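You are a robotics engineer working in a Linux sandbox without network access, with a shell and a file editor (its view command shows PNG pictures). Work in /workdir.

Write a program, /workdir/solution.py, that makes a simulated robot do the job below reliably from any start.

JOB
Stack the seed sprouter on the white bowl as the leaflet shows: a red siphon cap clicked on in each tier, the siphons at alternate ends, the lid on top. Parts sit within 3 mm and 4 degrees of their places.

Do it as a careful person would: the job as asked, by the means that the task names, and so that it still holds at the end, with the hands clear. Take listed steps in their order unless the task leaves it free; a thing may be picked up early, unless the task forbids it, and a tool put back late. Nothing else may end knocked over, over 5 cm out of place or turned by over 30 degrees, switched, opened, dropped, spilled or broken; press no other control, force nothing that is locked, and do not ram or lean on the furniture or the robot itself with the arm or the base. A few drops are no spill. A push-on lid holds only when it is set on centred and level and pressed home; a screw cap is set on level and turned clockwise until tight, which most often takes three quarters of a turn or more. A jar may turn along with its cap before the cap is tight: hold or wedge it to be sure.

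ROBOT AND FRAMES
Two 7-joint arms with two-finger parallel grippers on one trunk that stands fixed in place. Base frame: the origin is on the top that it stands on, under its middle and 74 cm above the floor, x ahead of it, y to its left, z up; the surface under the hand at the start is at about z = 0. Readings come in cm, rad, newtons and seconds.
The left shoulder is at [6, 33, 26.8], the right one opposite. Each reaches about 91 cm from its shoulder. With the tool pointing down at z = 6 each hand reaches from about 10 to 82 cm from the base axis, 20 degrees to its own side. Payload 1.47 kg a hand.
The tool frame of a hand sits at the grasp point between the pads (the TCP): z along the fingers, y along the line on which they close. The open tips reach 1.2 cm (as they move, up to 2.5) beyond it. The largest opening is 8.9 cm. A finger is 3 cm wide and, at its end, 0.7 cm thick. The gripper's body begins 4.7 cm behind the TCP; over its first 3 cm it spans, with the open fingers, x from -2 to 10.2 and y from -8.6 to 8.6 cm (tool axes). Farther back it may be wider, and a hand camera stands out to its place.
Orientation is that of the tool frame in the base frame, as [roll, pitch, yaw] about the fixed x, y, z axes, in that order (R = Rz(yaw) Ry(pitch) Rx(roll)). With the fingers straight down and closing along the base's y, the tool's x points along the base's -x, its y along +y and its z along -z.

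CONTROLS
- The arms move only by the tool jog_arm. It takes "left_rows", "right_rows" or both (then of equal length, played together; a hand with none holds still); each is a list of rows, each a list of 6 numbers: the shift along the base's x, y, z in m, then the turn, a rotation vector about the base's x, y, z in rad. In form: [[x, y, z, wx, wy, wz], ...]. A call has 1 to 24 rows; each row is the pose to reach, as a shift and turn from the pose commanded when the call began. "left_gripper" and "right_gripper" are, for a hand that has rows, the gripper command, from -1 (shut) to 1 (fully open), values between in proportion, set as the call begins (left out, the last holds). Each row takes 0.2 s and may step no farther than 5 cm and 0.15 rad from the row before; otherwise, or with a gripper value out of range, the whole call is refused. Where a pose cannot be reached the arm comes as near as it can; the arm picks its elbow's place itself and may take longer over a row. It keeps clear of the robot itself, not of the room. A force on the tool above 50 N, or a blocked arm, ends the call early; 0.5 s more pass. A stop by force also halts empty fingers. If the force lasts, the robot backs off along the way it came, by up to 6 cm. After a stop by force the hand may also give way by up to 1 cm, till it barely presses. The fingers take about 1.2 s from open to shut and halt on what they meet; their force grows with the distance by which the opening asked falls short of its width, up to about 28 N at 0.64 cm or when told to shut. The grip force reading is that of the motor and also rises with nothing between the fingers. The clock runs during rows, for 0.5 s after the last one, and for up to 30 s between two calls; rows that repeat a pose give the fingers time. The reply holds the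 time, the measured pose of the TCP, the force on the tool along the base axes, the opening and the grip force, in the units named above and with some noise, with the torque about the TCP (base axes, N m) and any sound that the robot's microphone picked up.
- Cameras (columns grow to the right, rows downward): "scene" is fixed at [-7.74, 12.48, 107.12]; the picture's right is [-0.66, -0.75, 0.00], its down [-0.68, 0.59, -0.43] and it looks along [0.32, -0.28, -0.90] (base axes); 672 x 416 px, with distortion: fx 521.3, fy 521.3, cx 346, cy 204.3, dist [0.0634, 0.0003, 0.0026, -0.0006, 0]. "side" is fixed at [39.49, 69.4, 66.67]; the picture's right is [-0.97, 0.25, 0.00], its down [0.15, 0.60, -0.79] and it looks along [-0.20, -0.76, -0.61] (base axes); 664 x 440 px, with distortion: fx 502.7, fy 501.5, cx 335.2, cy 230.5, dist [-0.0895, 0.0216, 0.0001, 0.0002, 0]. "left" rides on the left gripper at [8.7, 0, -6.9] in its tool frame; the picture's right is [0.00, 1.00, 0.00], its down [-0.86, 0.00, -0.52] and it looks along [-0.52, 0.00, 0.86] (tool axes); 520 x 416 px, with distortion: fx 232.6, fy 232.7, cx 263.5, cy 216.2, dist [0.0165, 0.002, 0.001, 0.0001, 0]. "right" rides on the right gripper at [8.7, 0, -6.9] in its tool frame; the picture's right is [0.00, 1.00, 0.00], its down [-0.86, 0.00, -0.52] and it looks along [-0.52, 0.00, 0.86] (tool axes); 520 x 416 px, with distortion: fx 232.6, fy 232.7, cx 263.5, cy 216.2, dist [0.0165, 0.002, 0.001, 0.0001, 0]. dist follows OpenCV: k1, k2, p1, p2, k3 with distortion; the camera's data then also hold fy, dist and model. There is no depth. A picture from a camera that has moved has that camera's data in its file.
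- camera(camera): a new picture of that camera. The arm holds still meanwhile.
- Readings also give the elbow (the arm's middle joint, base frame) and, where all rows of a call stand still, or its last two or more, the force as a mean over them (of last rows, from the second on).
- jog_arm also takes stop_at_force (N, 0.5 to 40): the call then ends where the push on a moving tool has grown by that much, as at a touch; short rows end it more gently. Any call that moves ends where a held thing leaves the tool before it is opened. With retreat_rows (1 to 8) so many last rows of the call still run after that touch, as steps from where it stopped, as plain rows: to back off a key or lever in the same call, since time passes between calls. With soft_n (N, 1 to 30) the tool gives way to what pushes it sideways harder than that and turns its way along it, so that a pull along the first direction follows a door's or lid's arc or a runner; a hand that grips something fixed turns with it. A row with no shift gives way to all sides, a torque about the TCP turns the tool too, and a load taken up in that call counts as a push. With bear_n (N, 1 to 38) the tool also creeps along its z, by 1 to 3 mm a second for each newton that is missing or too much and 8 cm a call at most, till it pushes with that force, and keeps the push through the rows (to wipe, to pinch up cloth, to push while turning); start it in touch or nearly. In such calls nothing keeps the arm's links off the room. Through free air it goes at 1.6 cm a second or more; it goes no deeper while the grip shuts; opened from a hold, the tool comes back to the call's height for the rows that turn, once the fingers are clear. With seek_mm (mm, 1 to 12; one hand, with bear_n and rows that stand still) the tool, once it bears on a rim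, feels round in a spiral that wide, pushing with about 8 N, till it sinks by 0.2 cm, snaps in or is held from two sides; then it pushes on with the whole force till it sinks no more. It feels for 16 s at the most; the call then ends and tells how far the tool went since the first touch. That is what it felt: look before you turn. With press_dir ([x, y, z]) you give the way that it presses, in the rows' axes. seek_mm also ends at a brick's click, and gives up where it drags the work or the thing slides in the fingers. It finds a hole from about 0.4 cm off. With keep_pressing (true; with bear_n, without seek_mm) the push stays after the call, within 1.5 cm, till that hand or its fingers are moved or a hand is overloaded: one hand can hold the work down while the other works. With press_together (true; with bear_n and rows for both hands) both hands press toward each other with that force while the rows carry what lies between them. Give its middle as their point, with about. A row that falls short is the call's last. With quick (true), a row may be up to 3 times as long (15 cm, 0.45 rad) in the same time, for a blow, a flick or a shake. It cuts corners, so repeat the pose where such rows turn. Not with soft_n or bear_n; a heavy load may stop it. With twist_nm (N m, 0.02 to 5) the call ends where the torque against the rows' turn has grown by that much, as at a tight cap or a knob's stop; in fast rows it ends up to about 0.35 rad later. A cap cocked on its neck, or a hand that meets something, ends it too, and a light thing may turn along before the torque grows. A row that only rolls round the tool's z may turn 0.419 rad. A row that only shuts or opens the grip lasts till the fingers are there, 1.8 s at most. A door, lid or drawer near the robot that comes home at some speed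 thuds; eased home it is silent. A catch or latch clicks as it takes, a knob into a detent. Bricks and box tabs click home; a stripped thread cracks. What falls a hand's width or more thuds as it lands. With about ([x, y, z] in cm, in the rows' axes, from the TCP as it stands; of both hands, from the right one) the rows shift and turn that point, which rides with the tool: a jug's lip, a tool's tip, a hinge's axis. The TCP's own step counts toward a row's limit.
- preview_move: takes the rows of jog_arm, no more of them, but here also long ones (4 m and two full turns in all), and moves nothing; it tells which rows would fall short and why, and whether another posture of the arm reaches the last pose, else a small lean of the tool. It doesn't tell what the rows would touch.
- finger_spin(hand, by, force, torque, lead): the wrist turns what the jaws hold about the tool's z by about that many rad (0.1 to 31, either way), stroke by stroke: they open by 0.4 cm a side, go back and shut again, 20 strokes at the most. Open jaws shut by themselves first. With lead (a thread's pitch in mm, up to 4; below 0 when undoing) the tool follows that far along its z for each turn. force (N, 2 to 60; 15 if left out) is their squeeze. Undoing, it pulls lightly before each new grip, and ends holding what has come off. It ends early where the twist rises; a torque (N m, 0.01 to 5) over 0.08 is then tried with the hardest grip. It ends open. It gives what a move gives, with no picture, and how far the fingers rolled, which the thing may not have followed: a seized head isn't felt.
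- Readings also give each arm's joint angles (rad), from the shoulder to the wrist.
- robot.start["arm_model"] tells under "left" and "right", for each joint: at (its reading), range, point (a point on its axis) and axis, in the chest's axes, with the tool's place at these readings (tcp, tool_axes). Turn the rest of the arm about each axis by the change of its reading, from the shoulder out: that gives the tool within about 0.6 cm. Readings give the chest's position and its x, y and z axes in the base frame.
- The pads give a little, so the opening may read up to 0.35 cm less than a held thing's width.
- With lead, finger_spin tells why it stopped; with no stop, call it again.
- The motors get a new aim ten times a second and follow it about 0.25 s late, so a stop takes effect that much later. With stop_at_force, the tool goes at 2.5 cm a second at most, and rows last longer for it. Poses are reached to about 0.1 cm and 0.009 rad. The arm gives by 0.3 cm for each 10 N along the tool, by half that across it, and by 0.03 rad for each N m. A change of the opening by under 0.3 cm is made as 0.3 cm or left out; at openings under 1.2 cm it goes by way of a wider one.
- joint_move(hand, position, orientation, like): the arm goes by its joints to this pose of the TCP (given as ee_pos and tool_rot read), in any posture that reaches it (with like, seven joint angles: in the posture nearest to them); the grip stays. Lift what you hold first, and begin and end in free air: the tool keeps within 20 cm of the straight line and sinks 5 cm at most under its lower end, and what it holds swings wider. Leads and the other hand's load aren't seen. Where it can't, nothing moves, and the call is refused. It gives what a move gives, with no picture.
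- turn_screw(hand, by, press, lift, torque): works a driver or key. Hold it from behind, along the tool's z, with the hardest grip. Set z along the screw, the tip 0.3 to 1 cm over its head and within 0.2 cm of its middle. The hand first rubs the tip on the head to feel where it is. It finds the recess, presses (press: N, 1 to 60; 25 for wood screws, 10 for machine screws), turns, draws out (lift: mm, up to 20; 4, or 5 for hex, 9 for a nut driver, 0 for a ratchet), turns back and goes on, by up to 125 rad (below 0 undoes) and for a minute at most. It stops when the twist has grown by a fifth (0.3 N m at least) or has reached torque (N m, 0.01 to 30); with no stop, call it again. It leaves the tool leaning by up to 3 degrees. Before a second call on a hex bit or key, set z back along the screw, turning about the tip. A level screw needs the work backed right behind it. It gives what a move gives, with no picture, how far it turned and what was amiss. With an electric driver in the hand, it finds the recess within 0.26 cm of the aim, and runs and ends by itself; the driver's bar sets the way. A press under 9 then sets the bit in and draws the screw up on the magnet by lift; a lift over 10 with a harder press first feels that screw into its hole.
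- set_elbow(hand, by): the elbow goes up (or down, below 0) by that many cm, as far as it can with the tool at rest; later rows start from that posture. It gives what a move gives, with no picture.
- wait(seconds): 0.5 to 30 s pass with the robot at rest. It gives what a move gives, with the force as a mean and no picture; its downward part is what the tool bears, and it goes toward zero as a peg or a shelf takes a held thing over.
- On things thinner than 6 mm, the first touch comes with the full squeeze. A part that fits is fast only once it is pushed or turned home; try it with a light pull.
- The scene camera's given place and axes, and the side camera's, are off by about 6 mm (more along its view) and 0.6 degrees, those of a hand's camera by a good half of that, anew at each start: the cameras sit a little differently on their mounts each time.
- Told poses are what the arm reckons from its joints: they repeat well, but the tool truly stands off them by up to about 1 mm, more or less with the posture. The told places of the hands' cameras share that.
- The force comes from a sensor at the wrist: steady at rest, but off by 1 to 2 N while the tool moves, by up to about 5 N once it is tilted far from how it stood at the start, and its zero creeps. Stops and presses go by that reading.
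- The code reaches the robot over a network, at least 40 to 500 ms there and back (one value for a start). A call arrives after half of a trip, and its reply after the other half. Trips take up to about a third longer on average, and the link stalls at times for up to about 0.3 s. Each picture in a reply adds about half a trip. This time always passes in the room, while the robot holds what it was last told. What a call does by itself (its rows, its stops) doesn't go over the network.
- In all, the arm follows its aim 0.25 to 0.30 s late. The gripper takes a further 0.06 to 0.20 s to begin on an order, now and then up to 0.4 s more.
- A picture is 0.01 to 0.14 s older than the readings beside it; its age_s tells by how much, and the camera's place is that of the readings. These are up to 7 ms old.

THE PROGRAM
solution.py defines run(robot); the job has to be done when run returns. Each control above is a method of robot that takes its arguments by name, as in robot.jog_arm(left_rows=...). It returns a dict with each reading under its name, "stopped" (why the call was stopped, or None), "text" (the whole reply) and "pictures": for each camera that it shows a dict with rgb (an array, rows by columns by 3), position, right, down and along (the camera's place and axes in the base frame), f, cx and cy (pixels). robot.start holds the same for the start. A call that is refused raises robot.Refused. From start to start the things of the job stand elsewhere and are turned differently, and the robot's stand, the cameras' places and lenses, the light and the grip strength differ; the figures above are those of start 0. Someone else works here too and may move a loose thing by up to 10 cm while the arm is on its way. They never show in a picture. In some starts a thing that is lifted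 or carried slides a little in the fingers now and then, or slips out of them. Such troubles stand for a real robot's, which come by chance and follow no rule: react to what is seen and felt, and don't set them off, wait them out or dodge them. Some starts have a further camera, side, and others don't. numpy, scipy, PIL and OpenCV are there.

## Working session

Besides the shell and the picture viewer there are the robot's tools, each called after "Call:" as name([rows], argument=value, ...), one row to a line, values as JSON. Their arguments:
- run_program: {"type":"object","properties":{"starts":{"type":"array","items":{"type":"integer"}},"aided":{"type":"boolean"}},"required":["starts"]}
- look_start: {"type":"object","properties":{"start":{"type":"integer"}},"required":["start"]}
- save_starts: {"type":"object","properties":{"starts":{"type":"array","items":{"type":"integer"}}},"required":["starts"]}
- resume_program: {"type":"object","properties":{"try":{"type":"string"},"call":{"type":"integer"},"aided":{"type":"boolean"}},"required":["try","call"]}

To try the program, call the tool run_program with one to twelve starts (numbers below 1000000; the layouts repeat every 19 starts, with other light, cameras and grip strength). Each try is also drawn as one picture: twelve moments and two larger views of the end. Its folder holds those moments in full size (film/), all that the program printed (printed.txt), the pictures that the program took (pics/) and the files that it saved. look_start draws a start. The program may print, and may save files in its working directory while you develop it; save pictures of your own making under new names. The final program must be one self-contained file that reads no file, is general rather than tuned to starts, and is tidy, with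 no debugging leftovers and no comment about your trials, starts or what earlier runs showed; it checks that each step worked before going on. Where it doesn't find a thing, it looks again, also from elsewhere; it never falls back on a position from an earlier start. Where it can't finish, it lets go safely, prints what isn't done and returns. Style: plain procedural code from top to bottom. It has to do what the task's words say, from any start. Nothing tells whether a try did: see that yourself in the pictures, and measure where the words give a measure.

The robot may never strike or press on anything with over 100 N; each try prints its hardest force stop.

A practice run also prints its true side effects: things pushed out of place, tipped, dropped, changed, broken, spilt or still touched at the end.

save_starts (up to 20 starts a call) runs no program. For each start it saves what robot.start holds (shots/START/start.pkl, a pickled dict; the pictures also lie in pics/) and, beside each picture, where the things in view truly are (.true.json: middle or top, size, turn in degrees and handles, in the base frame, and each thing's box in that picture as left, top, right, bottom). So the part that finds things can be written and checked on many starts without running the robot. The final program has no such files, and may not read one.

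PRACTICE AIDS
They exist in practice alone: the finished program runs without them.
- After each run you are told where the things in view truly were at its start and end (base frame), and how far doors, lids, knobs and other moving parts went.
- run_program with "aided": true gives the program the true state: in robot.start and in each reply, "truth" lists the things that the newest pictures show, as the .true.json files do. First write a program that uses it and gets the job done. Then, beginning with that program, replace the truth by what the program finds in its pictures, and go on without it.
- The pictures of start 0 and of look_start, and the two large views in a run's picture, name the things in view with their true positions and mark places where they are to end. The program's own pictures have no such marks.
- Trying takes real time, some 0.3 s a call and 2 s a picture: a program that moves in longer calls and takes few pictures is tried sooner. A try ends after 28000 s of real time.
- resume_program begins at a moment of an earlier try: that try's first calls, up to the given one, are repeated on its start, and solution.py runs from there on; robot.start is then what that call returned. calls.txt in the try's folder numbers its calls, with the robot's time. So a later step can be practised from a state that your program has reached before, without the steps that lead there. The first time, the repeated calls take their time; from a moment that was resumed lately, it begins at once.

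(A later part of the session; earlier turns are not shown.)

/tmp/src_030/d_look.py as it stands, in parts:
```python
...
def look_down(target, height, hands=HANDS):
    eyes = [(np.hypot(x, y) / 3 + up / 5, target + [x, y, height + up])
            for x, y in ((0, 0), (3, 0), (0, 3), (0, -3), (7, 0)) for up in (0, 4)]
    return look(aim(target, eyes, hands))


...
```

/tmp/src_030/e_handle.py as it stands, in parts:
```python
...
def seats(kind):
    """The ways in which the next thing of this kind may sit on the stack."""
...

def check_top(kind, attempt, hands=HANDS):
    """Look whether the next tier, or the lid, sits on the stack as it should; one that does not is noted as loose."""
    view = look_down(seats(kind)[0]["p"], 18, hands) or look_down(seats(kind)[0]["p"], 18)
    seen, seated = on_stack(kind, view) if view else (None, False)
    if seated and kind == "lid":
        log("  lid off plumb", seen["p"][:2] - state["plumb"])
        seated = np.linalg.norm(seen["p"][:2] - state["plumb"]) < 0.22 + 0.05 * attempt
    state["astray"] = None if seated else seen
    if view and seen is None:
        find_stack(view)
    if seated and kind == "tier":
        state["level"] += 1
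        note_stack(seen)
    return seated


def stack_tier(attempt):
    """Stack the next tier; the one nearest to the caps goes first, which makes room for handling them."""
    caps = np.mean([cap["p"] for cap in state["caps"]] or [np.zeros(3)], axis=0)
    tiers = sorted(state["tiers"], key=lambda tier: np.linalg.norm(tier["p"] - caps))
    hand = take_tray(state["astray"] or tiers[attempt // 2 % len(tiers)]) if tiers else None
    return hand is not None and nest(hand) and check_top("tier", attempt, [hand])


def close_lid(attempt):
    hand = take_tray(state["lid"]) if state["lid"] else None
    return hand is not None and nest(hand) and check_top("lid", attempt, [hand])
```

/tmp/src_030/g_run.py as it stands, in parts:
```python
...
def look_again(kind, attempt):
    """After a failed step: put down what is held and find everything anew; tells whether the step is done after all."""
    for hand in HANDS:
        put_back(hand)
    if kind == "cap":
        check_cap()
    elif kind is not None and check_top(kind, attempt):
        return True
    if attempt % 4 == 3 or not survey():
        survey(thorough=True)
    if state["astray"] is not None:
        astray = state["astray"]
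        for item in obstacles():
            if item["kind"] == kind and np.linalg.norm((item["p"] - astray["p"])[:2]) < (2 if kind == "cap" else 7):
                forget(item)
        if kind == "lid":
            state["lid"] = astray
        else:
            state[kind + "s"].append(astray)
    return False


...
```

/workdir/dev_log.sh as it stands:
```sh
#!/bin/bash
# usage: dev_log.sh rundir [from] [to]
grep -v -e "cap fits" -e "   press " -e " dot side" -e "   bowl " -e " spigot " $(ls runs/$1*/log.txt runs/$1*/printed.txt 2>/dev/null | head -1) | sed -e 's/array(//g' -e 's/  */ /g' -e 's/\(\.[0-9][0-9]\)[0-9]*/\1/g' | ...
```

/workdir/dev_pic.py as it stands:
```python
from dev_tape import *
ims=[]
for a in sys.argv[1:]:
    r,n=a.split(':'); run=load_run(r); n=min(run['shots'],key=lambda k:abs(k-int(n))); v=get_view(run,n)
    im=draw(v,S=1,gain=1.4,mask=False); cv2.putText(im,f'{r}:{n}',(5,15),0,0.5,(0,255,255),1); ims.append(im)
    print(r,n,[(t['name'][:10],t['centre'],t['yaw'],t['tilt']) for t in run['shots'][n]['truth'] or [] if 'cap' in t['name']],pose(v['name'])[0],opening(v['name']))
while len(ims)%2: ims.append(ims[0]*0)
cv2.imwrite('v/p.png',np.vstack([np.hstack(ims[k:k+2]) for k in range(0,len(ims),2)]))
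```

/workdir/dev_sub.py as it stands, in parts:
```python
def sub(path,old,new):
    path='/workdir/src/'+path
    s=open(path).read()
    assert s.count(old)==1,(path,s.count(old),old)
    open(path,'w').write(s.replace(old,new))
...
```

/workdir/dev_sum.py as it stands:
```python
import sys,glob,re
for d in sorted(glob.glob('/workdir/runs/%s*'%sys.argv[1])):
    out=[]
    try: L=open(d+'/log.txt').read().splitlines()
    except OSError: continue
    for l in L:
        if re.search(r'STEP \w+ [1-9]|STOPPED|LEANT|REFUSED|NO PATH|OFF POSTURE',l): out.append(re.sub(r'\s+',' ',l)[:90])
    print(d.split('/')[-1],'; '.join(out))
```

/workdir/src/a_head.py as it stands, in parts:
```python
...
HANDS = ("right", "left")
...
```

```bash
cd /workdir && python dev_sum.py 031 | cut -c1-420; grep -h -E "UNSETTLED|LEANT" runs/031*/log.txt; python dev_capdrops.py 030 031 | cut -c1-200
```

```text
031_start142 
031_start150 [355 486s] REFUSED left [ 1.15 0.89 -0.03 1.32 0.84 1.4 -2.27] [ 1.4 1.12 -0.28 0.53 -0.45; [357 490s] REFUSED left [ 1.27 1. -0.15 0.93 0.19 1.73 -0.06] [ 1.4 1.12 -0.28 0.53 -0.45 
031_start158 
031_start159 
031_start160 
031_start161 [222 307s] REFUSED right [-0.01 -0.7 0. 1.7 0.01 2. -0.01] [ 0.56 -0.17 -0.08 2.64 -0.36 1
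031_start162 
031_start163 
031_start164 [262 374s] STOPPED jog_arm stopped in row 5 (left hand): the held thing left the tool; the; [274 391s] STEP stack_tier 1 level 2
031_start165 
031_start166 [437 616s] STEP close_lid 1 level 3
031_start167 [343 570s] STEP fit_siphon 1 level 2; [536 901s] STEP fit_siphon 1 level 3
   upside down after set down 030_start151 431
030_start152 321 jog_arm regrasp from [ 30.8 -28.6   6.7] at [ 30.7 -28.6   4.6] -> ['[351 507s] cap [ 29.29 -25.95 2. ] [0. 0. 1.] found 0.99 0.0']
   upside down after set down 030_start152 638
030_start154 245 jog_arm regrasp from [ 39.9 -22.8   7. ] at [ 40.  -22.7   6.9] -> ['[274 375s] cap [ 37.9 -23.79 2.12] [0. 0. 1.] found 0.92 0.0']
   upside down after set down 030_start154 540
030_start155 147 joint_move regrasp from [ 41.3 -23.6   7.3] at [ 34.6 -23.8   8.5] -> ['[176 300s] cap [ 29.25 -22.89 1.74] [-0.74 -0.67 0. ] found ']
{'starts': 24, 'plans': 172, 'updown': 3, 'lay': 0}
```

```bash
cd /workdir && W=170 ./dev_log.sh 031_start167 400 742 | grep -v -E "cap fits|  end |stack \[" | head -120
```

```text
[401 673s] cap from hover [ 0.05 -0.07 -0.02] found 0.98 
[406 684s] lowered [-0.05 -0.05 -0.02] [0. 0.3 1.6] False
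[407 685s] shut 1.68 [-0.1 0.3 1.1] [ 0.07 -0. 2.27]
[419 703s] cap in hand [-0.06 0. -0.04] found 1.0 
[425 713s] lowered [-0.01 -0.01 0.52] [-0.4 0.5 1.6] True
[425 713s] cap touch [-0.01 -0.01 0.12] [-0.4 0.5 1.6]
[431 721s] cap in tier [ 4.82 0.01 -1.8 ] 2.75
[437 733s] lowered [ 0.04 -0.01 0.67] [0. 0.3 1.5] True
[445 742s] HEARD ['heard: snap'] snap
[452 755s] cap in tier [ 4.94 -0. -1.8 ] 2.79
[452 755s] STEP stack_tier 0 level 2
[461 770s] tier [27.81 41.38 4.92] 46.45 tilt 0.07 shift [ 0.21 -0.72 0.02] found 1.0 0.03 
[461 770s] grip ('left', 1.29, [2. , 4.86, 0.45]), [-0.24, -0.5 , -0. , 2.87, 0. , 0.77, -2.57]))
[465 777s] tier [27.8 41.4 4.91] 46.34 tilt 0.3 shift [-0.01 0.02 -0.01] found 0.95 0.03 
[467 784s] lowered [0.06 0.05 0.01] [-0.8 0.4 0.6] False
[468 786s] shut 0.28 [-0.9 0.5 0.5] [2.02 4.86 0.45]
[477 803s] in hand [2.01 4.79 0.43] shift [-0.01 -0.07 -0.02] turn [ 0.15 0.37 -0.26] found 0.87 0.09 
[482 812s] lowered [ 0.01 -0.01 0.51] [-0.8 0.9 0.4] True
[482 812s] nest 0.11 [-0.06, -0.11, 0.0]
[485 815s] pull [-0.01 -0.19] [-0.07 -0.16 0.15] [-1. 1.1 3.6]
[491 823s] on stack tier [0.19 0.01 0.05] yaw -0.4 tilt 0.08 found 0.99 0.04 
[491 823s] STEP fit_siphon 0 level 3
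[498 835s] cap [ 17.02 -21.11 0.84] [-0.15 0.99 0. ] found 0.79 0.06 
[501 840s] cap [ 16.98 -21.15 0.78] [ 0.16 -0.99 0. ] found 0.82 0.04 
[501 840s] end 1.0 facing 0.52 ratio 0.91
[505 848s] cap [ 16.99 -21.14 0.81] [ 0.15 -0.99 0. ] found 0.89 0.03 
[505 848s] end 1.0 facing 0.52 ratio 0.98
[505 848s] end -1.0 facing 0.52 ratio 0.95
[505 848s] cap plan ('left', 10.05, 15, [-0.2, 0. , 2.1]), [ 0.97, -0. , 0.26]), [ 1.35, 0.3 , 0.02, 2.16, 0.02, 0.42, -0.07]))
[510 859s] cap from hover [ 0.01 0.05 -0.01] found 0.79 
[515 870s] lowered [-0.01 0.02 0.72] [-1.1 2.4 3. ] True
[536 901s] survey ('lid', [ 34.4, -29.1, 1.8]), 0.97) ('tier', [ 34.4, -28.3, 4.9]), 0.5) ('tier', [30. , 6.1, 4.9]), 0.46) ('tier', [ 6. , -32.7, 4.9]), 0.42) ('tier', [
[536 901s] STEP fit_siphon 1 level 3
[544 914s] cap [ 17.01 -21.12 0.82] [ 0.13 -0.99 0. ] found 0.93 0.05 
[544 914s] end -1.0 facing 0.5 ratio 0.9
[548 921s] cap [ 17. -21.14 0.81] [ 0.14 -0.99 0. ] found 0.89 0.03 
[548 921s] end -1.0 facing 0.5 ratio 0.89
[548 921s] end 1.0 facing 0.52 ratio 1.0
[551 928s] cap [ 17. -21.13 0.8 ] [ 0.14 -0.99 0. ] found 0.91 0.03 
[551 928s] end -1.0 facing 0.5 ratio 0.89
[551 928s] end 1.0 facing 0.52 ratio 0.96
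[551 928s] end -1.0 facing 0.45 ratio 0.81
[551 928s] cap plan ('left', 12.68, -15, [1.25, 0. , 2.75]), [-0., 1., -0.]), [ 1.32, 0.44, -0.03, 1.83, 0.34, 0.94, 1.22]))
[555 936s] cap from hover [-0.02 0.01 -0. ] found 0.83 
[560 948s] lowered [ 0.03 0.01 -0.03] [-0.7 1.4 0.9] False
[561 949s] shut 2.2 [-0.5 1.4 1. ] [ 1.22 -0. 2.75]
[566 961s] lowered [ 0.08 -0.02 0.57] [-1. 1.3 1.1] True
[566 961s] set down -0.03 2.2
[578 978s] cap [ 34.3 -13.39 1.71] [-0.5 0.87 0. ] found 0.89 0.04 
[581 984s] cap [ 34.31 -13.43 1.69] [ 0.5 -0.87 0. ] found 0.99 0.03 
[581 984s] end 1.0 facing 0.56 ratio 0.69
[581 984s] cap plan ('left', 6.89, 0, [0. , 0. , 1.8]), [-1., -0., 0.]), [ 1.02, 0.41, -0. , 1.91, 0. , 0.82, -0.02]))
[585 992s] cap from hover [-0.08 0.05 0. ] found 0.96 
[590 1003s] lowered [ 0.01 -0. -0. ] [-0.9 0.9 0.3] False
[591 1005s] shut 1.68 [-0.9 0.9 0.4] [0.01 0. 1.79]
[596 1016s] lowered [ 0.03 -0.01 0.59] [-0.8 1.1 0.3] True
[596 1016s] set down -0.01 1.68
[609 1034s] cap [ 33.99 -13.69 1.76] [-0.5 -0.86 0. ] found 1.0 0.04 
[612 1039s] cap [ 33.99 -13.7 1.75] [-0.5 -0.86 0. ] found 0.99 0.04 
[612 1039s] end 1.0 facing 0.56 ratio 1.01
[612 1039s] cap plan ('left', 4.63, -40, [-0.45, 0. , 2.65]), [-0.64, 0. , -0.77]), [ 1.16, 0.98, 0.28, 1.09, -0.77, 1.83, 2.54]))
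[617 1052s] cap from hover [ 0.05 -0.02 -0.01] found 1.0 
[622 1063s] lowered [-0. 0.04 -0. ] [-0.8 1.3 0.3] False
[623 1064s] shut 1.68 [-0.8 1.4 0.4] [-0.45 0. 2.63]
[631 1079s] lowered [-0.01 -0.01 0.69] [-0.4 1.4 0.9] True
[631 1079s] set down 0.09 1.68
[645 1098s] cap [ 34.04 -13.66 1.94] [0. 0. 1.] found 0.99 0.06 
[645 1098s] end 1.0 facing 1.0 ratio 1.18
[645 1098s] end 1.0 facing 0.83 ratio 1.03
[645 1098s] cap plan ('left', 0.47, None, [0. , 0. , 2.3]), [ 0., 0., -1.]), [ 1.03, 0.4 , -0. , 1.91, 0. , 0.83, 1.55]))
[649 1104s] cap from hover [-0.02 -0.01 -0.01] found 0.98 
[654 1115s] lowered [0. 0.02 0.02] [-0.8 1.4 0.4] False
[655 1117s] shut 1.68 [-0.8 1.2 0.3] [-0.02 -0. 2.34]
[666 1130s] cap in hand [-0.06 0.01 -0.05] found 1.0 
[671 1140s] lowered [ 0. -0.03 0.51] [-1. 1.4 1. ] True
[671 1140s] cap touch [ 0. -0.03 0.11] [-1. 1.4 1. ]
[677 1148s] cap in tier [ 4.71 0.02 -1.8 ] 3.12
[683 1160s] lowered [-0.06 -0.04 0.61] [-0.7 1.1 0.9] True
[687 1164s] HEARD ['heard: snap'] snap
[693 1174s] cap in tier [ 4.85 0. -1.8 ] 2.32
[693 1174s] STEP close_lid 0 level 3
[703 1191s] lid [ 34.45 -29.41 1.75] 150.29 tilt 0.5 shift [ 0.05 -0.31 -0.05] found 1.0 0.04 
[703 1191s] grip ('right', 0.26, [0. , 0. , 2.85]), [ 0.13, -0.44, 0. , 2.84, -0.01, 0.73, 2.23]))
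[707 1198s] lid [ 34.43 -29.38 1.76] 150.42 tilt 0.62 shift [-0.02 0.03 0.02] found 1.0 0.04 
[709 1205s] lowered [-0. 0.03 -0.01] [-0.7 0.2 1.2] False
[710 1206s] shut 2.35 [-0.8 0. 1.8] [0.02 0. 2.84]
[723 1225s] in hand [-0.04 0. 2.85] shift [-0.05 0. 0.01] turn [-0.28 -0.47 -0.36] found 0.83 0.03 
[727 1233s] lowered [-0.01 0.01 0.34] [-0.7 0.1 1.4] True
[727 1233s] nest -0.06 [0.03, -0.11, 0.01]
[730 1236s] pull [-0.03 0.13] [ 0.01 0.1 -0.06] [-0.9 0.1 1. ]
[737 1246s] on stack lid [-0.16 0.02 -0.07] yaw -0.47 tilt 1.19 found 0.88 0.04 
[737 1246s] lid off plumb [0.06 0.03]
```

```bash
cd /workdir && W=200 ./dev_log.sh 031_start166 385 480 | grep -v -E "cap fits|  end " | tail -n 32; echo; W=200 ./dev_log.sh 030_start147 400 500 | tail -n 32
```

```text
[387 543s] HEARD ['heard: snap'] snap
[393 555s] stack [27.15 -4.83 14.95] 41.3 shift [-0. -0.09 -0.03] found 1.0 0.02 tilt 0.05 
[393 555s] cap in tier [ 4.89 -0.03 -1.8 ] 2.05
[393 555s] STEP close_lid 0 level 3
[398 563s] lid [ 39.62 -42.63 1.67] 133.85 tilt 6.5 shift [-0.38 -0.33 -0.13] found 0.96 0.03 
[398 563s] grip ('right', 0.39, [-0. , 0. , 2.85]), [-0.36, -0.19, 0.02, 2.6 , 0.16, 0.78, 1.92]))
[402 568s] lid [ 39.63 -42.7 1.69] 133.82 tilt 6.14 shift [ 0. -0.07 0.02] found 1.0 0.03 
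[404 575s] lowered [ 0. -0. 0.01] [ 0. 0. -0.6] False
[405 577s] shut 2.36 [-0.3 -0.1 0.1] [-0.01 0. 2.87]
[410 584s] stack [27.21 -4.78 14.94] 41.19 shift [ 0.07 0.05 -0.01] found 1.0 0.03 tilt 0.02 
[416 592s] in hand [-0.03 0. 2.85] shift [-0.03 0. -0.02] turn [-0.18 0.82 0.93] found 0.64 0.04 
[419 597s] lowered [ 0.05 -0.02 0.44] [-0.2 -0.1 0.5] True
[419 597s] nest 0.04 [-0.11, -0.01, -0.01]
[422 600s] pull [-0.05 0.07] [-0.03 0.11 0.05] [ 0.3 -0.3 -0.7]
[428 606s] on stack lid [-0.02 0.01 -0.17] yaw 1.51 tilt 1.83 found 0.86 0.04 
[431 608s] on stack lid [-0.02 0.02 -0.16] yaw 1.48 tilt 1.72 found 0.86 0.04 
[437 616s] survey ('lid', [24. , -1.5, 1.8]), 0.17) ('tier', [ 6. , -32.7, 4.9]), 0.44) ('tier', [28. , -2.3, 4.9]), 0.43) ('tier', [ 50.8, -20.3, 4.9]), 0.4) ('tier', [50.4, 12.1, 4.9]), 0.4) ('tier'
[437 616s] STEP close_lid 1 level 3
[443 624s] lid [27.31 -4.74 15.32] 42.01 tilt 0.13 shift [0.12 0.04 0.24] found 0.95 0.03 
[443 624s] grip ('right', 0.17, [-0. , 0. , 2.85]), [ 0.92, -0.38, -0. , 2.46, 0. , 1.05, -1.38]))
[448 629s] lid [27.28 -4.68 15.28] 42.07 tilt 0.56 shift [-0.02 0.06 -0.04] found 0.91 0.05 
[453 636s] lowered [ 0. -0.05 0.01] [-0.1 0.3 -0.5] False
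[454 638s] shut 2.36 [-0.1 0.1 -0.4] [ 0.04 -0. 2.86]
[459 642s] stack [27.23 -4.72 14.97] 41.84 shift [0.02 0.06 0.03] found 1.0 0.03 tilt 0.02 
[465 649s] in hand [0.08 0.04 2.9 ] shift [0.05 0.04 0.03] turn [-0.06 0.13 -0.12] found 1.0 0.04 
[470 655s] lowered [ 0.04 -0.03 0.44] [ 0.1 -0.4 0.2] True
[470 655s] nest 0.04 [-0.06, -0.01, -0.03]
[471 656s] pull [-0.07 0.01] [-0.04 0. 0.05] [0.8 0. 0.5]
[477 663s] on stack lid [-0.04 0.01 -0.02] yaw 0.14 tilt 0.16 found 1.0 0.03 
[477 663s] lid off plumb [ 0.03 -0.03]

[404 722s] stack [27.08 -4.77 14.92] 40.84 shift [-0.01 -0. -0.02] found 1.0 0.02 tilt 0.03 
[404 722s] cap in tier [ 4.88 -0.02 -1.8 ] 2.15
[404 722s] STEP close_lid 0 level 3
[411 736s] lid [ 39.58 -42.68 1.69] 133.72 tilt 6.36 shift [-0.02 -0.38 -0.11] found 0.99 0.03 
[411 736s] grip ('right', 0.38, [-0. , 0. , 2.85]), [-0.36, -0.19, 0.02, 2.6 , 0.15, 0.78, 1.93]))
[415 743s] lid [ 39.62 -42.67 1.7 ] 133.77 tilt 6.0 shift [0.05 0.01 0.01] found 1.0 0.04 
[417 751s] lowered [-0. 0.04 -0.05] [-0.1 -0.4 -0.5] False
[418 753s] shut 2.37 [ 0.1 -0.1 -0.7] [-0. 0. 2.79]
[424 762s] stack [27.07 -4.79 14.96] 40.78 shift [-0.01 -0.01 0.04] found 1.0 0.03 tilt 0.0 
[430 772s] in hand [-0.04 0.01 2.8 ] shift [-0.04 0.01 0.01] turn [-0.04 0.33 0. ] found 0.67 0.03 
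[434 780s] lowered [0.02 0.01 0.4 ] [ 0.1 -0.8 -0.6] True
[434 780s] nest 0.0 [0.12, 0.01, 0.02]
[435 781s] pull [0.04 0.04] [0.02 0.02 0. ] [ 0.3 -0.5 -0.8]
[441 790s] on stack lid [ 0.02 -0.08 -0.2 ] yaw 0.61 tilt 1.72 found 0.87 0.04 
[444 794s] on stack lid [ 0.01 -0.08 -0.19] yaw 0.59 tilt 1.7 found 0.87 0.04 
[450 804s] survey ('lid', [23.6, -1.5, 1.8]), 0.16) ('tier', [ 6. , -32.3, 4.9]), 0.44) ('tier', [28. , -2.3, 4.9]), 0.42) ('tier', [52. , 14.5, 4.9]), 0.41) ('tier', [ 49.6, -20.3, 4.9]), 0.4) ('tier
[450 804s] STEP close_lid 1 level 3
[456 813s] lid [27.14 -4.81 15.26] 40.91 tilt 0.16 shift [0.01 0.03 0.19] found 0.96 0.04 
[456 813s] grip ('right', 0.17, [ 0. , -0. , 2.85]), [ 0.93, -0.38, -0. , 2.47, 0. , 1.05, -1.36]))
[461 821s] lid [27.17 -4.82 15.25] 40.97 tilt 0.58 shift [ 0.03 -0.01 -0.01] found 0.9 0.04 
[466 830s] lowered [0.02 0. 0.03] [ 0.5 -0.8 -0.7] False
[467 832s] shut 2.37 [ 0.5 -0.7 -0.5] [ 0.01 -0. 2.89]
[472 839s] stack [27.06 -4.79 14.98] 40.73 shift [-0.01 0. 0.02] found 1.0 0.03 tilt 0.03 
[478 848s] in hand [-0.04 0.01 2.84] shift [-0.05 0.01 -0.05] turn [ 0.04 0.32 -0.2 ] found 0.99 0.04 
[483 856s] lowered [-0.02 0.05 0.44] [ 0.4 -0.8 0.3] True
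[483 856s] nest 0.04 [0.07, 0.04, 0.01]
[486 860s] pull [0.05 0.03] [0.02 0.11 0.04] [ 0.8 -0.6 0.6]
[493 870s] on stack lid [-0.05 0.1 -0.03] yaw -0.21 tilt 0.28 found 0.97 0.04 
[493 870s] lid off plumb [-0.16 0.01]
```

```bash
cd /workdir && python dev_pic.py 031_start166:428 031_start166:477 031_start166:416 031_start166:443; grep -h "on stack lid" runs/02[5-8]*/log.txt runs/03*/log.txt | awk '{for(i=1;i<=NF;i++) if($i=="tilt") t=$(i+1); for(i=1;i<=NF;i++) if($i=="found") f=$(i+1); print t,f}' | sort -n | tail -n 25 | tr '\n' ';'
```

```text
031_start166 428 [] [23.87 -2.82 22.87] 8.88
031_start166 477 [] [30.62 -6.62 22.9 ] 8.88
031_start166 416 [] [27.18 -4.82 20.71] 2.36
031_start166 443 [] [27.2  -8.59 22.74] 8.88
0.65 0.99;0.7 0.81;0.78 0.87;0.78 0.89;0.78 0.99;0.8 0.99;0.84 0.84;0.85 0.81;0.91 0.88;0.92 0.97;0.94 0.88;0.98 0.84;1.0 0.88;1.01 0.98;1.02 0.94;1.03 0.09;1.16 0.84;1.19 0.88;1.42 0.89;1.67 0.88;1.7 0.87;1.72 0.86;1.72 0.87;1.83 0.86;23.47 0.16;
```

View /workdir/v/p.png

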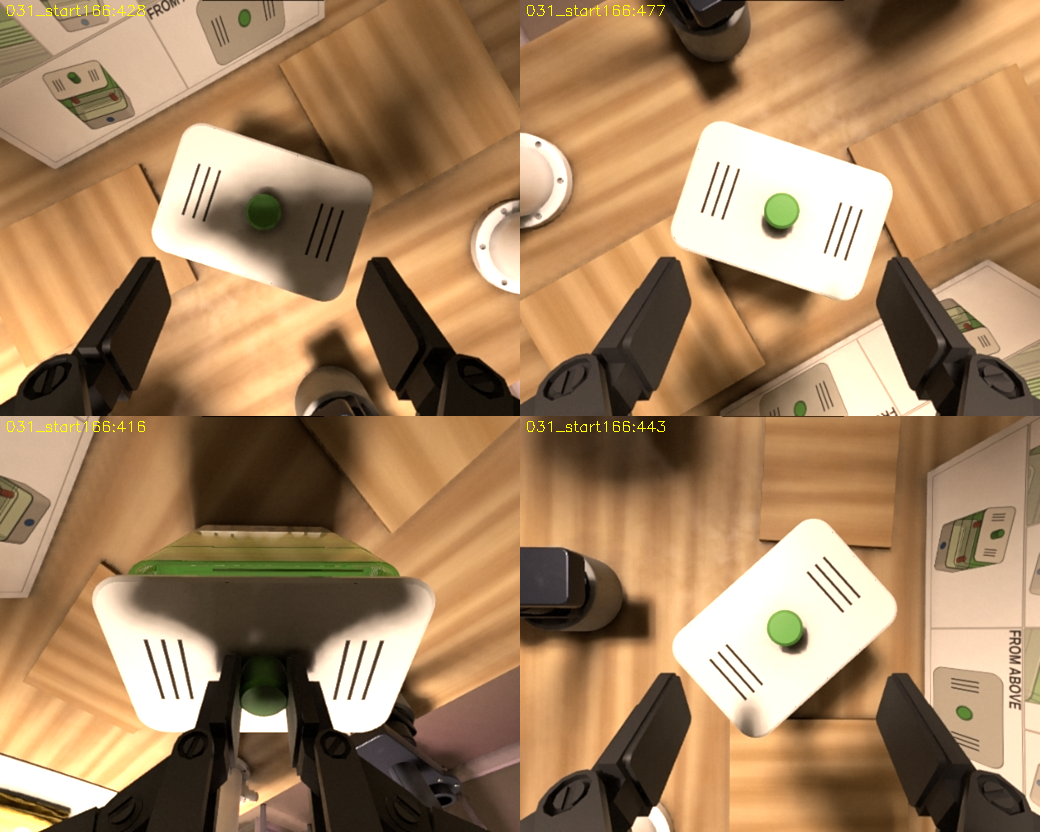

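```bash
cd /workdir && cp -r src /tmp/src_031 && cat > /tmp/e.py <<'EOF'
from dev_sub import *
sub('e_handle.py','def check_top(kind, attempt, hands=HANDS):','def check_top(kind, attempt, hand):')
sub('e_handle.py','look_down(seats(kind)[0]["p"], 18, hands) or','look_down(seats(kind)[0]["p"], 18, [hand]) or')
sub('e_handle.py','check_top("tier", attempt, [hand])','check_top("tier", attempt, hand)')
sub('e_handle.py','check_top("lid", attempt, [hand])','check_top("lid", attempt, hand)')
sub('g_run.py','check_top(kind, attempt):','check_top(kind, attempt, max(HANDS, key=busy_penalty)):')
EOF
PYTHONPATH=.:$PYTHONPATH python /tmp/e.py && python build.py dev && cat dev_sum.py
```

```text
dev 2042 lines
import sys,glob,re
for d in sorted(glob.glob('/workdir/runs/%s*'%sys.argv[1])):
    out=[]
    try: L=open(d+'/log.txt').read().splitlines()
    except OSError: continue
    for l in L:
        if re.search(r'STEP \w+ [1-9]|STOPPED|LEANT|REFUSED|NO PATH|OFF POSTURE',l): out.append(re.sub(r'\s+',' ',l)[:90])
    print(d.split('/')[-1],'; '.join(out))
```

Call:
run_program(starts=[168,169,170,171,172,173,174,175,176,177,178,179])

```text
start 168: the program ran to its end; ended at 696 s after 471 calls; force stops 0; side effects: none; picture: runs/032_start168/film.png
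truly, at the start (base frame, cm): drip bowl middle [35.8, -2.3, 2.4], turned -109.0 degrees; sprouting tier middle [39.3, 16.0, 2.9], turned -1.0 degrees; sprouting tier middle [41.8, 34.0, 2.9], turned 63.0 degrees; sprouting tier middle [41.0, -20.0, 2.9], turned -2.0 degrees; sprouter lid middle [42.7, -37.4, 2.4], turned -151.0 degrees; siphon cap middle [29.0, -14.1, 1.8], turned -174.0 degrees; siphon cap middle [28.6, -26.2, 2.0], turned -92.0 degrees; siphon cap middle [28.5, -30.2, 1.8], turned -5.0 degrees; sprouter leaflet middle [61.9, -0.8, 13.3], turned -90.0 degrees; tray board middle [39.4, 22.6, 0.5], turned -91.0 degrees; siphon board middle [37.8, -26.5, 0.5], turned -92.0 degrees
truly, at the end (base frame, cm): drip bowl middle [35.8, -2.3, 2.4], turned -109.0 degrees; sprouting tier middle [35.8, -2.2, 9.6], turned 72.0 degrees; sprouting tier middle [35.8, -2.2, 13.0], turned -108.0 degrees; sprouting tier middle [35.8, -2.3, 6.2], turned -109.0 degrees; sprouter lid middle [35.8, -2.2, 15.9], turned -108.0 degrees; siphon cap middle [34.3, -6.9, 6.1], turned 108.0 degrees; siphon cap middle [37.3, 2.3, 9.5], turned -109.0 degrees; siphon cap middle [34.3, -6.8, 12.9], turned -119.0 degrees; siphon board middle [37.8, -26.5, 0.5], turned -92.0 degrees; tray board middle [39.4, 22.6, 0.5], turned -91.0 degrees
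The sprouter is stacked.
cpu 20.5

start 169: the program ran to its end; ended at 1480 s after 895 calls; force stops 0; side effects: none; picture: runs/032_start169/film.png
truly, at the start (base frame, cm): drip bowl middle [34.1, 2.0, 2.4], turned -145.0 degrees; sprouting tier middle [32.4, 21.3, 2.9], turned 160.0 degrees; sprouting tier middle [38.2, 36.2, 2.9], turned -11.0 degrees; sprouting tier middle [35.2, -16.6, 2.9], turned 0.0 degrees; sprouter lid middle [35.7, -32.5, 2.4], turned 146.0 degrees; siphon cap middle [23.2, -11.9, 1.8], turned 41.0 degrees; siphon cap middle [23.0, -23.3, 2.0], turned -90.0 degrees; siphon cap middle [15.0, -27.2, 0.9], turned -174.0 degrees; sprouter leaflet middle [57.5, 4.8, 13.3], turned -90.0 degrees; tray board middle [32.5, 25.8, 0.5], turned -97.0 degrees; siphon board middle [32.2, -23.3, 0.5], turned -90.0 degrees
truly, at the end (base frame, cm): drip bowl middle [34.1, 2.1, 2.4], turned -145.0 degrees; sprouting tier middle [34.0, 2.1, 9.6], turned 35.0 degrees; sprouting tier middle [34.1, 2.1, 13.0], turned -145.0 degrees; sprouting tier middle [34.1, 2.1, 6.2], turned -145.0 degrees; sprouter lid middle [35.7, -32.5, 2.4], turned 146.0 degrees; siphon cap middle [30.2, -0.6, 6.1], turned -120.0 degrees; siphon cap middle [38.0, 4.8, 9.5], turned 16.0 degrees; siphon cap middle [10.2, -24.8, 0.8], turned -95.0 degrees; tray board middle [32.5, 25.8, 0.5], turned -97.0 degrees; siphon board middle [32.2, -23.3, 0.5], turned -90.0 degrees
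Not done: the cap of tier 3, the lid.
cpu 60.7

start 170: the program ran to its end; ended at 964 s after 580 calls; force stops 0; side effects: none; picture: runs/032_start170/film.png
truly, at the start (base frame, cm): drip bowl middle [24.8, 7.6, 2.4], turned 94.0 degrees; sprouting tier middle [27.0, 24.6, 2.9], turned -11.0 degrees; sprouting tier middle [29.5, 37.5, 2.9], turned -11.0 degrees; sprouting tier middle [29.9, -12.8, 2.9], turned 0.0 degrees; sprouter lid middle [29.9, -26.0, 2.4], turned 0.0 degrees; siphon cap middle [17.9, -10.3, 1.8], turned -173.0 degrees; siphon cap middle [17.7, -19.4, 2.0], turned -90.0 degrees; siphon cap middle [11.4, -21.1, 0.9], turned -89.0 degrees; sprouter leaflet middle [52.6, 9.9, 13.3], turned -90.0 degrees; siphon board middle [26.9, -19.4, 0.5], turned -90.0 degrees; tray board middle [28.3, 31.0, 0.5], turned -101.0 degrees
truly, at the end (base frame, cm): drip bowl middle [24.8, 7.6, 2.4], turned 94.0 degrees; sprouting tier middle [24.8, 7.6, 9.6], turned -86.0 degrees; sprouting tier middle [24.8, 7.6, 13.0], turned 94.0 degrees; sprouting tier middle [24.8, 7.6, 6.2], turned 94.0 degrees; sprouter lid middle [24.8, 7.5, 15.9], turned 94.0 degrees; siphon cap middle [24.5, 12.4, 6.1], turned 151.0 degrees; siphon cap middle [25.1, 2.9, 9.5], turned -175.0 degrees; siphon cap middle [24.5, 12.4, 12.9], turned -29.0 degrees; tray board middle [28.3, 31.0, 0.5], turned -101.0 degrees; siphon board middle [26.9, -19.4, 0.5], turned -90.0 degrees; sprouter leaflet middle [52.6, 9.9, 13.3], turned -90.0 degrees
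The sprouter is stacked.
cpu 21.2

start 171: the program ran to its end; ended at 1057 s after 695 calls; force stops 0; side effects: none; picture: runs/032_start171/film.png
truly, at the start (base frame, cm): drip bowl middle [23.4, -9.1, 2.4], turned -172.0 degrees; sprouting tier middle [25.7, 9.5, 2.9], turned -138.0 degrees; sprouting tier middle [34.6, 24.0, 2.9], turned -13.0 degrees; sprouting tier middle [29.9, -27.8, 2.9], turned 0.0 degrees; sprouter lid middle [36.8, -45.2, 2.4], turned -164.0 degrees; siphon cap middle [17.7, -28.4, 2.0], turned -90.0 degrees; siphon cap middle [19.0, -32.3, 1.8], turned 22.0 degrees; siphon cap middle [16.7, -36.2, 1.8], turned 101.0 degrees; sprouter leaflet middle [51.9, -10.1, 13.3], turned -93.0 degrees; tray board middle [27.7, 14.5, 0.5], turned -102.0 degrees; siphon board middle [26.9, -34.4, 0.5], turned -90.0 degrees
truly, at the end (base frame, cm): drip bowl middle [23.4, -9.1, 2.4], turned -172.0 degrees; sprouting tier middle [23.4, -9.1, 9.6], turned 9.0 degrees; sprouting tier middle [23.4, -9.1, 13.0], turned -171.0 degrees; sprouting tier middle [23.5, -9.1, 6.2], turned -172.0 degrees; sprouter lid middle [23.4, -9.0, 15.9], turned -171.0 degrees; siphon cap middle [18.8, -9.8, 6.1], turned -54.0 degrees; siphon cap middle [18.6, -9.9, 12.9], turned 32.0 degrees; siphon cap middle [28.2, -8.4, 9.5], turned -69.0 degrees; siphon board middle [26.9, -34.4, 0.5], turned -90.0 degrees; sprouter leaflet middle [51.9, -10.1, 13.3], turned -93.0 degrees; tray board middle [27.7, 14.5, 0.5], turned -102.0 degrees
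The sprouter is stacked.
cpu 35.7

start 172: the program ran to its end; ended at 705 s after 516 calls; force stops 0; side effects: none; picture: runs/032_start172/film.png
truly, at the start (base frame, cm): drip bowl middle [32.2, 5.1, 2.4], turned -122.0 degrees; sprouting tier middle [34.6, 23.4, 2.9], turned -3.0 degrees; sprouting tier middle [35.3, 36.6, 2.9], turned -3.0 degrees; sprouting tier middle [34.9, -12.8, 2.9], turned 0.0 degrees; sprouter lid middle [40.2, -32.6, 2.3], turned 108.0 degrees; siphon cap middle [22.9, -10.1, 1.8], turned -130.0 degrees; siphon cap middle [22.7, -19.4, 2.0], turned -90.0 degrees; siphon cap middle [26.9, -23.8, 1.8], turned -1.0 degrees; siphon board middle [31.9, -19.4, 0.5], turned -90.0 degrees; sprouter leaflet middle [57.8, 2.5, 13.3], turned -88.0 degrees; tray board middle [35.0, 30.0, 0.5], turned -93.0 degrees
truly, at the end (base frame, cm): drip bowl middle [32.3, 5.1, 2.4], turned -122.0 degrees; sprouting tier middle [32.3, 5.1, 9.6], turned 57.0 degrees; sprouting tier middle [32.2, 5.1, 13.0], turned -122.0 degrees; sprouting tier middle [32.3, 5.2, 6.2], turned -122.0 degrees; sprouter lid middle [32.2, 5.1, 15.9], turned -122.0 degrees; siphon cap middle [29.7, 1.2, 6.1], turned -151.0 degrees; siphon cap middle [34.9, 9.2, 9.5], turned 15.0 degrees; siphon cap middle [29.6, 1.0, 12.9], turned -118.0 degrees; tray board middle [35.0, 30.0, 0.5], turned -93.0 degrees; siphon board middle [31.9, -19.4, 0.5], turned -90.0 degrees
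The sprouter is stacked.
cpu 22.1

start 173: the program ran to its end; ended at 1087 s after 695 calls; force stops 0; side effects: none; picture: runs/032_start173/film.png
truly, at the start (base frame, cm): drip bowl middle [40.4, -4.9, 2.4], turned 72.0 degrees; sprouting tier middle [36.6, 13.7, 2.9], turned 0.0 degrees; sprouting tier middle [32.2, 28.8, 2.9], turned 46.0 degrees; sprouting tier middle [39.9, -22.8, 2.9], turned 0.0 degrees; sprouter lid middle [43.1, -39.7, 2.4], turned 108.0 degrees; siphon cap middle [29.3, -24.1, 1.8], turned 12.0 degrees; siphon cap middle [28.1, -32.3, 1.8], turned -153.0 degrees; siphon cap middle [22.8, -35.8, 1.1], turned -156.0 degrees; sprouter leaflet middle [62.0, -8.0, 13.3], turned -88.0 degrees; siphon board middle [36.9, -29.4, 0.5], turned -90.0 degrees; tray board middle [36.6, 20.3, 0.5], turned -90.0 degrees
truly, at the end (base frame, cm): drip bowl middle [40.4, -4.9, 2.4], turned 72.0 degrees; sprouting tier middle [40.4, -4.8, 9.6], turned -107.0 degrees; sprouting tier middle [40.4, -4.9, 13.0], turned 72.0 degrees; sprouting tier middle [40.5, -4.8, 6.2], turned 73.0 degrees; sprouter lid middle [40.4, -4.9, 15.9], turned 73.0 degrees; siphon cap middle [41.9, -0.2, 6.1], turned -37.0 degrees; siphon cap middle [39.0, -9.4, 9.5], turned -136.0 degrees; siphon cap middle [41.9, -0.3, 12.9], turned -21.0 degrees; siphon board middle [36.9, -29.4, 0.5], turned -90.0 degrees; tray board middle [36.6, 20.3, 0.5], turned -90.0 degrees
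The sprouter is stacked.
cpu 39.2

start 174: the program ran to its end; ended at 800 s after 525 calls; force stops 0; side effects: none; picture: runs/032_start174/film.png
truly, at the start (base frame, cm): drip bowl middle [38.8, -7.0, 2.4], turned -170.0 degrees; sprouting tier middle [34.8, 10.2, 2.9], turned -8.0 degrees; sprouting tier middle [36.9, 30.9, 2.9], turned -105.0 degrees; sprouting tier middle [39.9, -22.8, 2.9], turned 0.0 degrees; sprouter lid middle [43.2, -41.3, 2.4], turned -57.0 degrees; siphon cap middle [29.0, -20.4, 1.8], turned 62.0 degrees; siphon cap middle [27.7, -29.4, 2.0], turned -90.0 degrees; siphon cap middle [20.6, -35.3, 0.9], turned 68.0 degrees; sprouter leaflet middle [62.8, -2.1, 13.3], turned -90.0 degrees; siphon board middle [36.9, -29.4, 0.5], turned -90.0 degrees; tray board middle [37.8, 19.9, 0.5], turned -93.0 degrees
truly, at the end (base frame, cm): drip bowl middle [38.8, -7.0, 2.4], turned -170.0 degrees; sprouting tier middle [38.9, -7.0, 9.6], turned 10.0 degrees; sprouting tier middle [38.8, -7.0, 13.0], turned -170.0 degrees; sprouting tier middle [38.9, -7.0, 6.2], turned -170.0 degrees; sprouter lid middle [38.8, -7.0, 15.9], turned 10.0 degrees; siphon cap middle [34.1, -7.8, 6.1], turned 5.0 degrees; siphon cap middle [43.6, -6.2, 9.5], turned -115.0 degrees; siphon cap middle [34.1, -7.9, 12.9], turned -9.0 degrees; siphon board middle [36.9, -29.4, 0.5], turned -90.0 degrees; tray board middle [37.8, 19.9, 0.5], turned -93.0 degrees
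The sprouter is stacked.
cpu 23.3

start 175: the program ran to its end; ended at 721 s after 499 calls; force stops 0; side effects: none; picture: runs/032_start175/film.png
truly, at the start (base frame, cm): drip bowl middle [33.4, 5.2, 2.4], turned 113.0 degrees; sprouting tier middle [37.0, 22.6, 2.9], turned -2.0 degrees; sprouting tier middle [41.7, 40.7, 2.9], turned 73.0 degrees; sprouting tier middle [39.9, -12.8, 2.9], turned 0.0 degrees; sprouter lid middle [42.6, -28.3, 2.4], turned -82.0 degrees; siphon cap middle [27.6, -9.3, 1.8], turned -87.0 degrees; siphon cap middle [29.5, -17.8, 1.8], turned -26.0 degrees; siphon cap middle [23.1, -21.6, 1.1], turned -171.0 degrees; sprouter leaflet middle [62.5, 13.1, 13.3], turned -92.0 degrees; tray board middle [37.3, 29.2, 0.5], turned -92.0 degrees; siphon board middle [36.9, -19.4, 0.5], turned -90.0 degrees
truly, at the end (base frame, cm): drip bowl middle [33.4, 5.2, 2.4], turned 113.0 degrees; sprouting tier middle [33.5, 5.3, 9.6], turned -68.0 degrees; sprouting tier middle [33.5, 5.2, 13.0], turned 112.0 degrees; sprouting tier middle [33.5, 5.2, 6.2], turned 112.0 degrees; sprouter lid middle [33.4, 5.2, 15.9], turned -68.0 degrees; siphon cap middle [31.6, 9.6, 6.1], turned 138.0 degrees; siphon cap middle [35.3, 0.8, 9.5], turned -72.0 degrees; siphon cap middle [31.7, 9.6, 12.9], turned 152.0 degrees; tray board middle [37.3, 29.2, 0.5], turned -92.0 degrees; siphon board middle [36.9, -19.4, 0.5], turned -90.0 degrees; sprouter leaflet middle [62.5, 13.1, 13.3], turned -92.0 degrees
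The sprouter is stacked.
cpu 22.8

start 176: the program ran to its end; ended at 661 s after 488 calls; force stops 0; side effects: none; picture: runs/032_start176/film.png
truly, at the start (base frame, cm): drip bowl middle [36.8, 4.9, 2.4], turned -73.0 degrees; sprouting tier middle [33.8, 25.0, 2.9], turned 169.0 degrees; sprouting tier middle [44.7, 39.6, 2.9], turned 170.0 degrees; sprouting tier middle [39.9, -12.8, 2.9], turned 0.0 degrees; sprouter lid middle [42.4, -30.6, 2.4], turned 69.0 degrees; siphon cap middle [27.7, -13.4, 2.0], turned -90.0 degrees; siphon cap middle [30.8, -20.3, 1.8], turned 79.0 degrees; siphon cap middle [22.1, -29.7, 0.8], turned 57.0 degrees; siphon board middle [36.9, -19.4, 0.5], turned -90.0 degrees; tray board middle [39.0, 30.6, 0.5], turned -100.0 degrees; sprouter leaflet middle [63.2, 1.0, 13.3], turned -91.0 degrees
truly, at the end (base frame, cm): drip bowl middle [36.8, 4.9, 2.4], turned -73.0 degrees; sprouting tier middle [36.9, 4.9, 9.6], turned 107.0 degrees; sprouting tier middle [36.9, 4.9, 13.0], turned -73.0 degrees; sprouting tier middle [36.9, 4.9, 6.2], turned -73.0 degrees; sprouter lid middle [36.8, 4.9, 15.9], turned 107.0 degrees; siphon cap middle [38.3, 0.3, 6.1], turned -118.0 degrees; siphon cap middle [35.5, 9.5, 9.5], turned -85.0 degrees; siphon cap middle [38.3, 0.3, 12.9], turned 87.0 degrees; tray board middle [39.0, 30.6, 0.5], turned -100.0 degrees; siphon board middle [36.9, -19.4, 0.5], turned -90.0 degrees
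The sprouter is stacked.
cpu 17.3

start 177: the program ran to its end; ended at 781 s after 467 calls; force stops 0; side effects: none; picture: runs/032_start177/film.png
truly, at the start (base frame, cm): drip bowl middle [33.3, -3.4, 2.4], turned -72.0 degrees; sprouting tier middle [31.9, 18.6, 2.9], turned 10.0 degrees; sprouting tier middle [33.2, 30.3, 2.9], turned 10.0 degrees; sprouting tier middle [39.0, -22.3, 2.9], turned 6.0 degrees; sprouter lid middle [38.7, -41.9, 2.3], turned -16.0 degrees; siphon cap middle [29.0, -23.3, 1.8], turned 41.0 degrees; siphon cap middle [28.0, -28.9, 1.8], turned 22.0 degrees; siphon cap middle [19.5, -39.4, 0.9], turned -34.0 degrees; sprouter leaflet middle [62.2, -0.7, 13.3], turned -93.0 degrees; siphon board middle [36.6, -29.2, 0.5], turned -84.0 degrees; tray board middle [34.4, 23.8, 0.5], turned -80.0 degrees
truly, at the end (base frame, cm): drip bowl middle [33.3, -3.4, 2.4], turned -72.0 degrees; sprouting tier middle [33.3, -3.4, 9.6], turned 108.0 degrees; sprouting tier middle [33.2, -3.4, 13.0], turned -73.0 degrees; sprouting tier middle [33.3, -3.3, 6.2], turned -72.0 degrees; sprouter lid middle [33.3, -3.4, 15.9], turned 107.0 degrees; siphon cap middle [34.7, -7.9, 6.1], turned -21.0 degrees; siphon cap middle [31.8, 1.2, 9.5], turned -52.0 degrees; siphon cap middle [34.7, -8.0, 12.9], turned -52.0 degrees; siphon board middle [36.6, -29.2, 0.5], turned -84.0 degrees; tray board middle [34.4, 23.8, 0.5], turned -80.0 degrees
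The sprouter is stacked.
cpu 18.7

start 178: the program ran to its end; ended at 648 s after 424 calls; force stops 0; side effects: none; picture: runs/032_start178/film.png
truly, at the start (base frame, cm): drip bowl middle [34.5, -4.8, 2.4], turned -89.0 degrees; sprouting tier middle [38.2, 12.4, 2.9], turned 25.0 degrees; sprouting tier middle [32.4, 31.3, 2.9], turned 33.0 degrees; sprouting tier middle [39.9, -22.4, 2.9], turned 2.0 degrees; sprouter lid middle [40.7, -44.1, 2.1], turned -36.0 degrees; siphon cap middle [29.0, -17.5, 1.7], turned 67.0 degrees; siphon cap middle [27.9, -29.3, 2.0], turned -88.0 degrees; siphon cap middle [21.7, -36.1, 0.9], turned 56.0 degrees; sprouter leaflet middle [62.7, 0.7, 13.3], turned -90.0 degrees; tray board middle [34.9, 20.0, 0.5], turned -86.0 degrees; siphon board middle [37.1, -29.0, 0.5], turned -88.0 degrees
truly, at the end (base frame, cm): drip bowl middle [34.5, -4.8, 2.4], turned -88.0 degrees; sprouting tier middle [34.5, -4.9, 9.6], turned 92.0 degrees; sprouting tier middle [34.4, -4.9, 13.0], turned -88.0 degrees; sprouting tier middle [34.5, -4.9, 6.2], turned -88.0 degrees; sprouter lid middle [34.4, -4.8, 15.9], turned 92.0 degrees; siphon cap middle [34.7, -9.6, 6.1], turned -57.0 degrees; siphon cap middle [34.3, -0.1, 9.5], turned -54.0 degrees; siphon cap middle [34.5, -9.7, 12.9], turned -83.0 degrees; siphon board middle [37.1, -29.0, 0.5], turned -88.0 degrees; tray board middle [34.9, 20.0, 0.5], turned -86.0 degrees
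The sprouter is stacked.
cpu 15.6

start 179: the program ran to its end; ended at 883 s after 596 calls; force stops 0; side effects: none; picture: runs/032_start179/film.png
truly, at the start (base frame, cm): drip bowl middle [26.4, 11.2, 2.4], turned -37.0 degrees; sprouting tier middle [26.9, 28.0, 2.9], turned 0.0 degrees; sprouting tier middle [30.4, 46.3, 2.9], turned -162.0 degrees; sprouting tier middle [30.0, -7.1, 2.9], turned 0.0 degrees; sprouter lid middle [29.6, -23.4, 2.4], turned -55.0 degrees; siphon cap middle [19.3, -1.8, 1.8], turned 57.0 degrees; siphon cap middle [17.8, -13.7, 2.0], turned -90.0 degrees; siphon cap middle [10.7, -23.7, 0.9], turned 44.0 degrees; sprouter leaflet middle [51.0, 11.7, 13.3], turned -92.0 degrees; tray board middle [26.9, 34.6, 0.5], turned -90.0 degrees; siphon board middle [27.0, -13.7, 0.5], turned -90.0 degrees
truly, at the end (base frame, cm): drip bowl middle [26.4, 11.2, 2.4], turned -37.0 degrees; sprouting tier middle [26.5, 11.0, 9.6], turned 143.0 degrees; sprouting tier middle [26.4, 11.0, 13.0], turned -37.0 degrees; sprouting tier middle [26.4, 11.1, 6.2], turned -37.0 degrees; sprouter lid middle [26.4, 11.0, 15.9], turned -37.0 degrees; siphon cap middle [30.3, 8.3, 6.1], turned -41.0 degrees; siphon cap middle [22.6, 13.9, 9.5], turned -131.0 degrees; siphon cap middle [30.2, 8.1, 12.9], turned -152.0 degrees; tray board middle [26.9, 34.6, 0.5], turned -90.0 degrees; sprouter leaflet middle [51.0, 11.7, 13.3], turned -92.0 degrees; siphon board middle [27.0, -13.7, 0.5], turned -90.0 degrees
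The sprouter is stacked.
cpu 24.5
```

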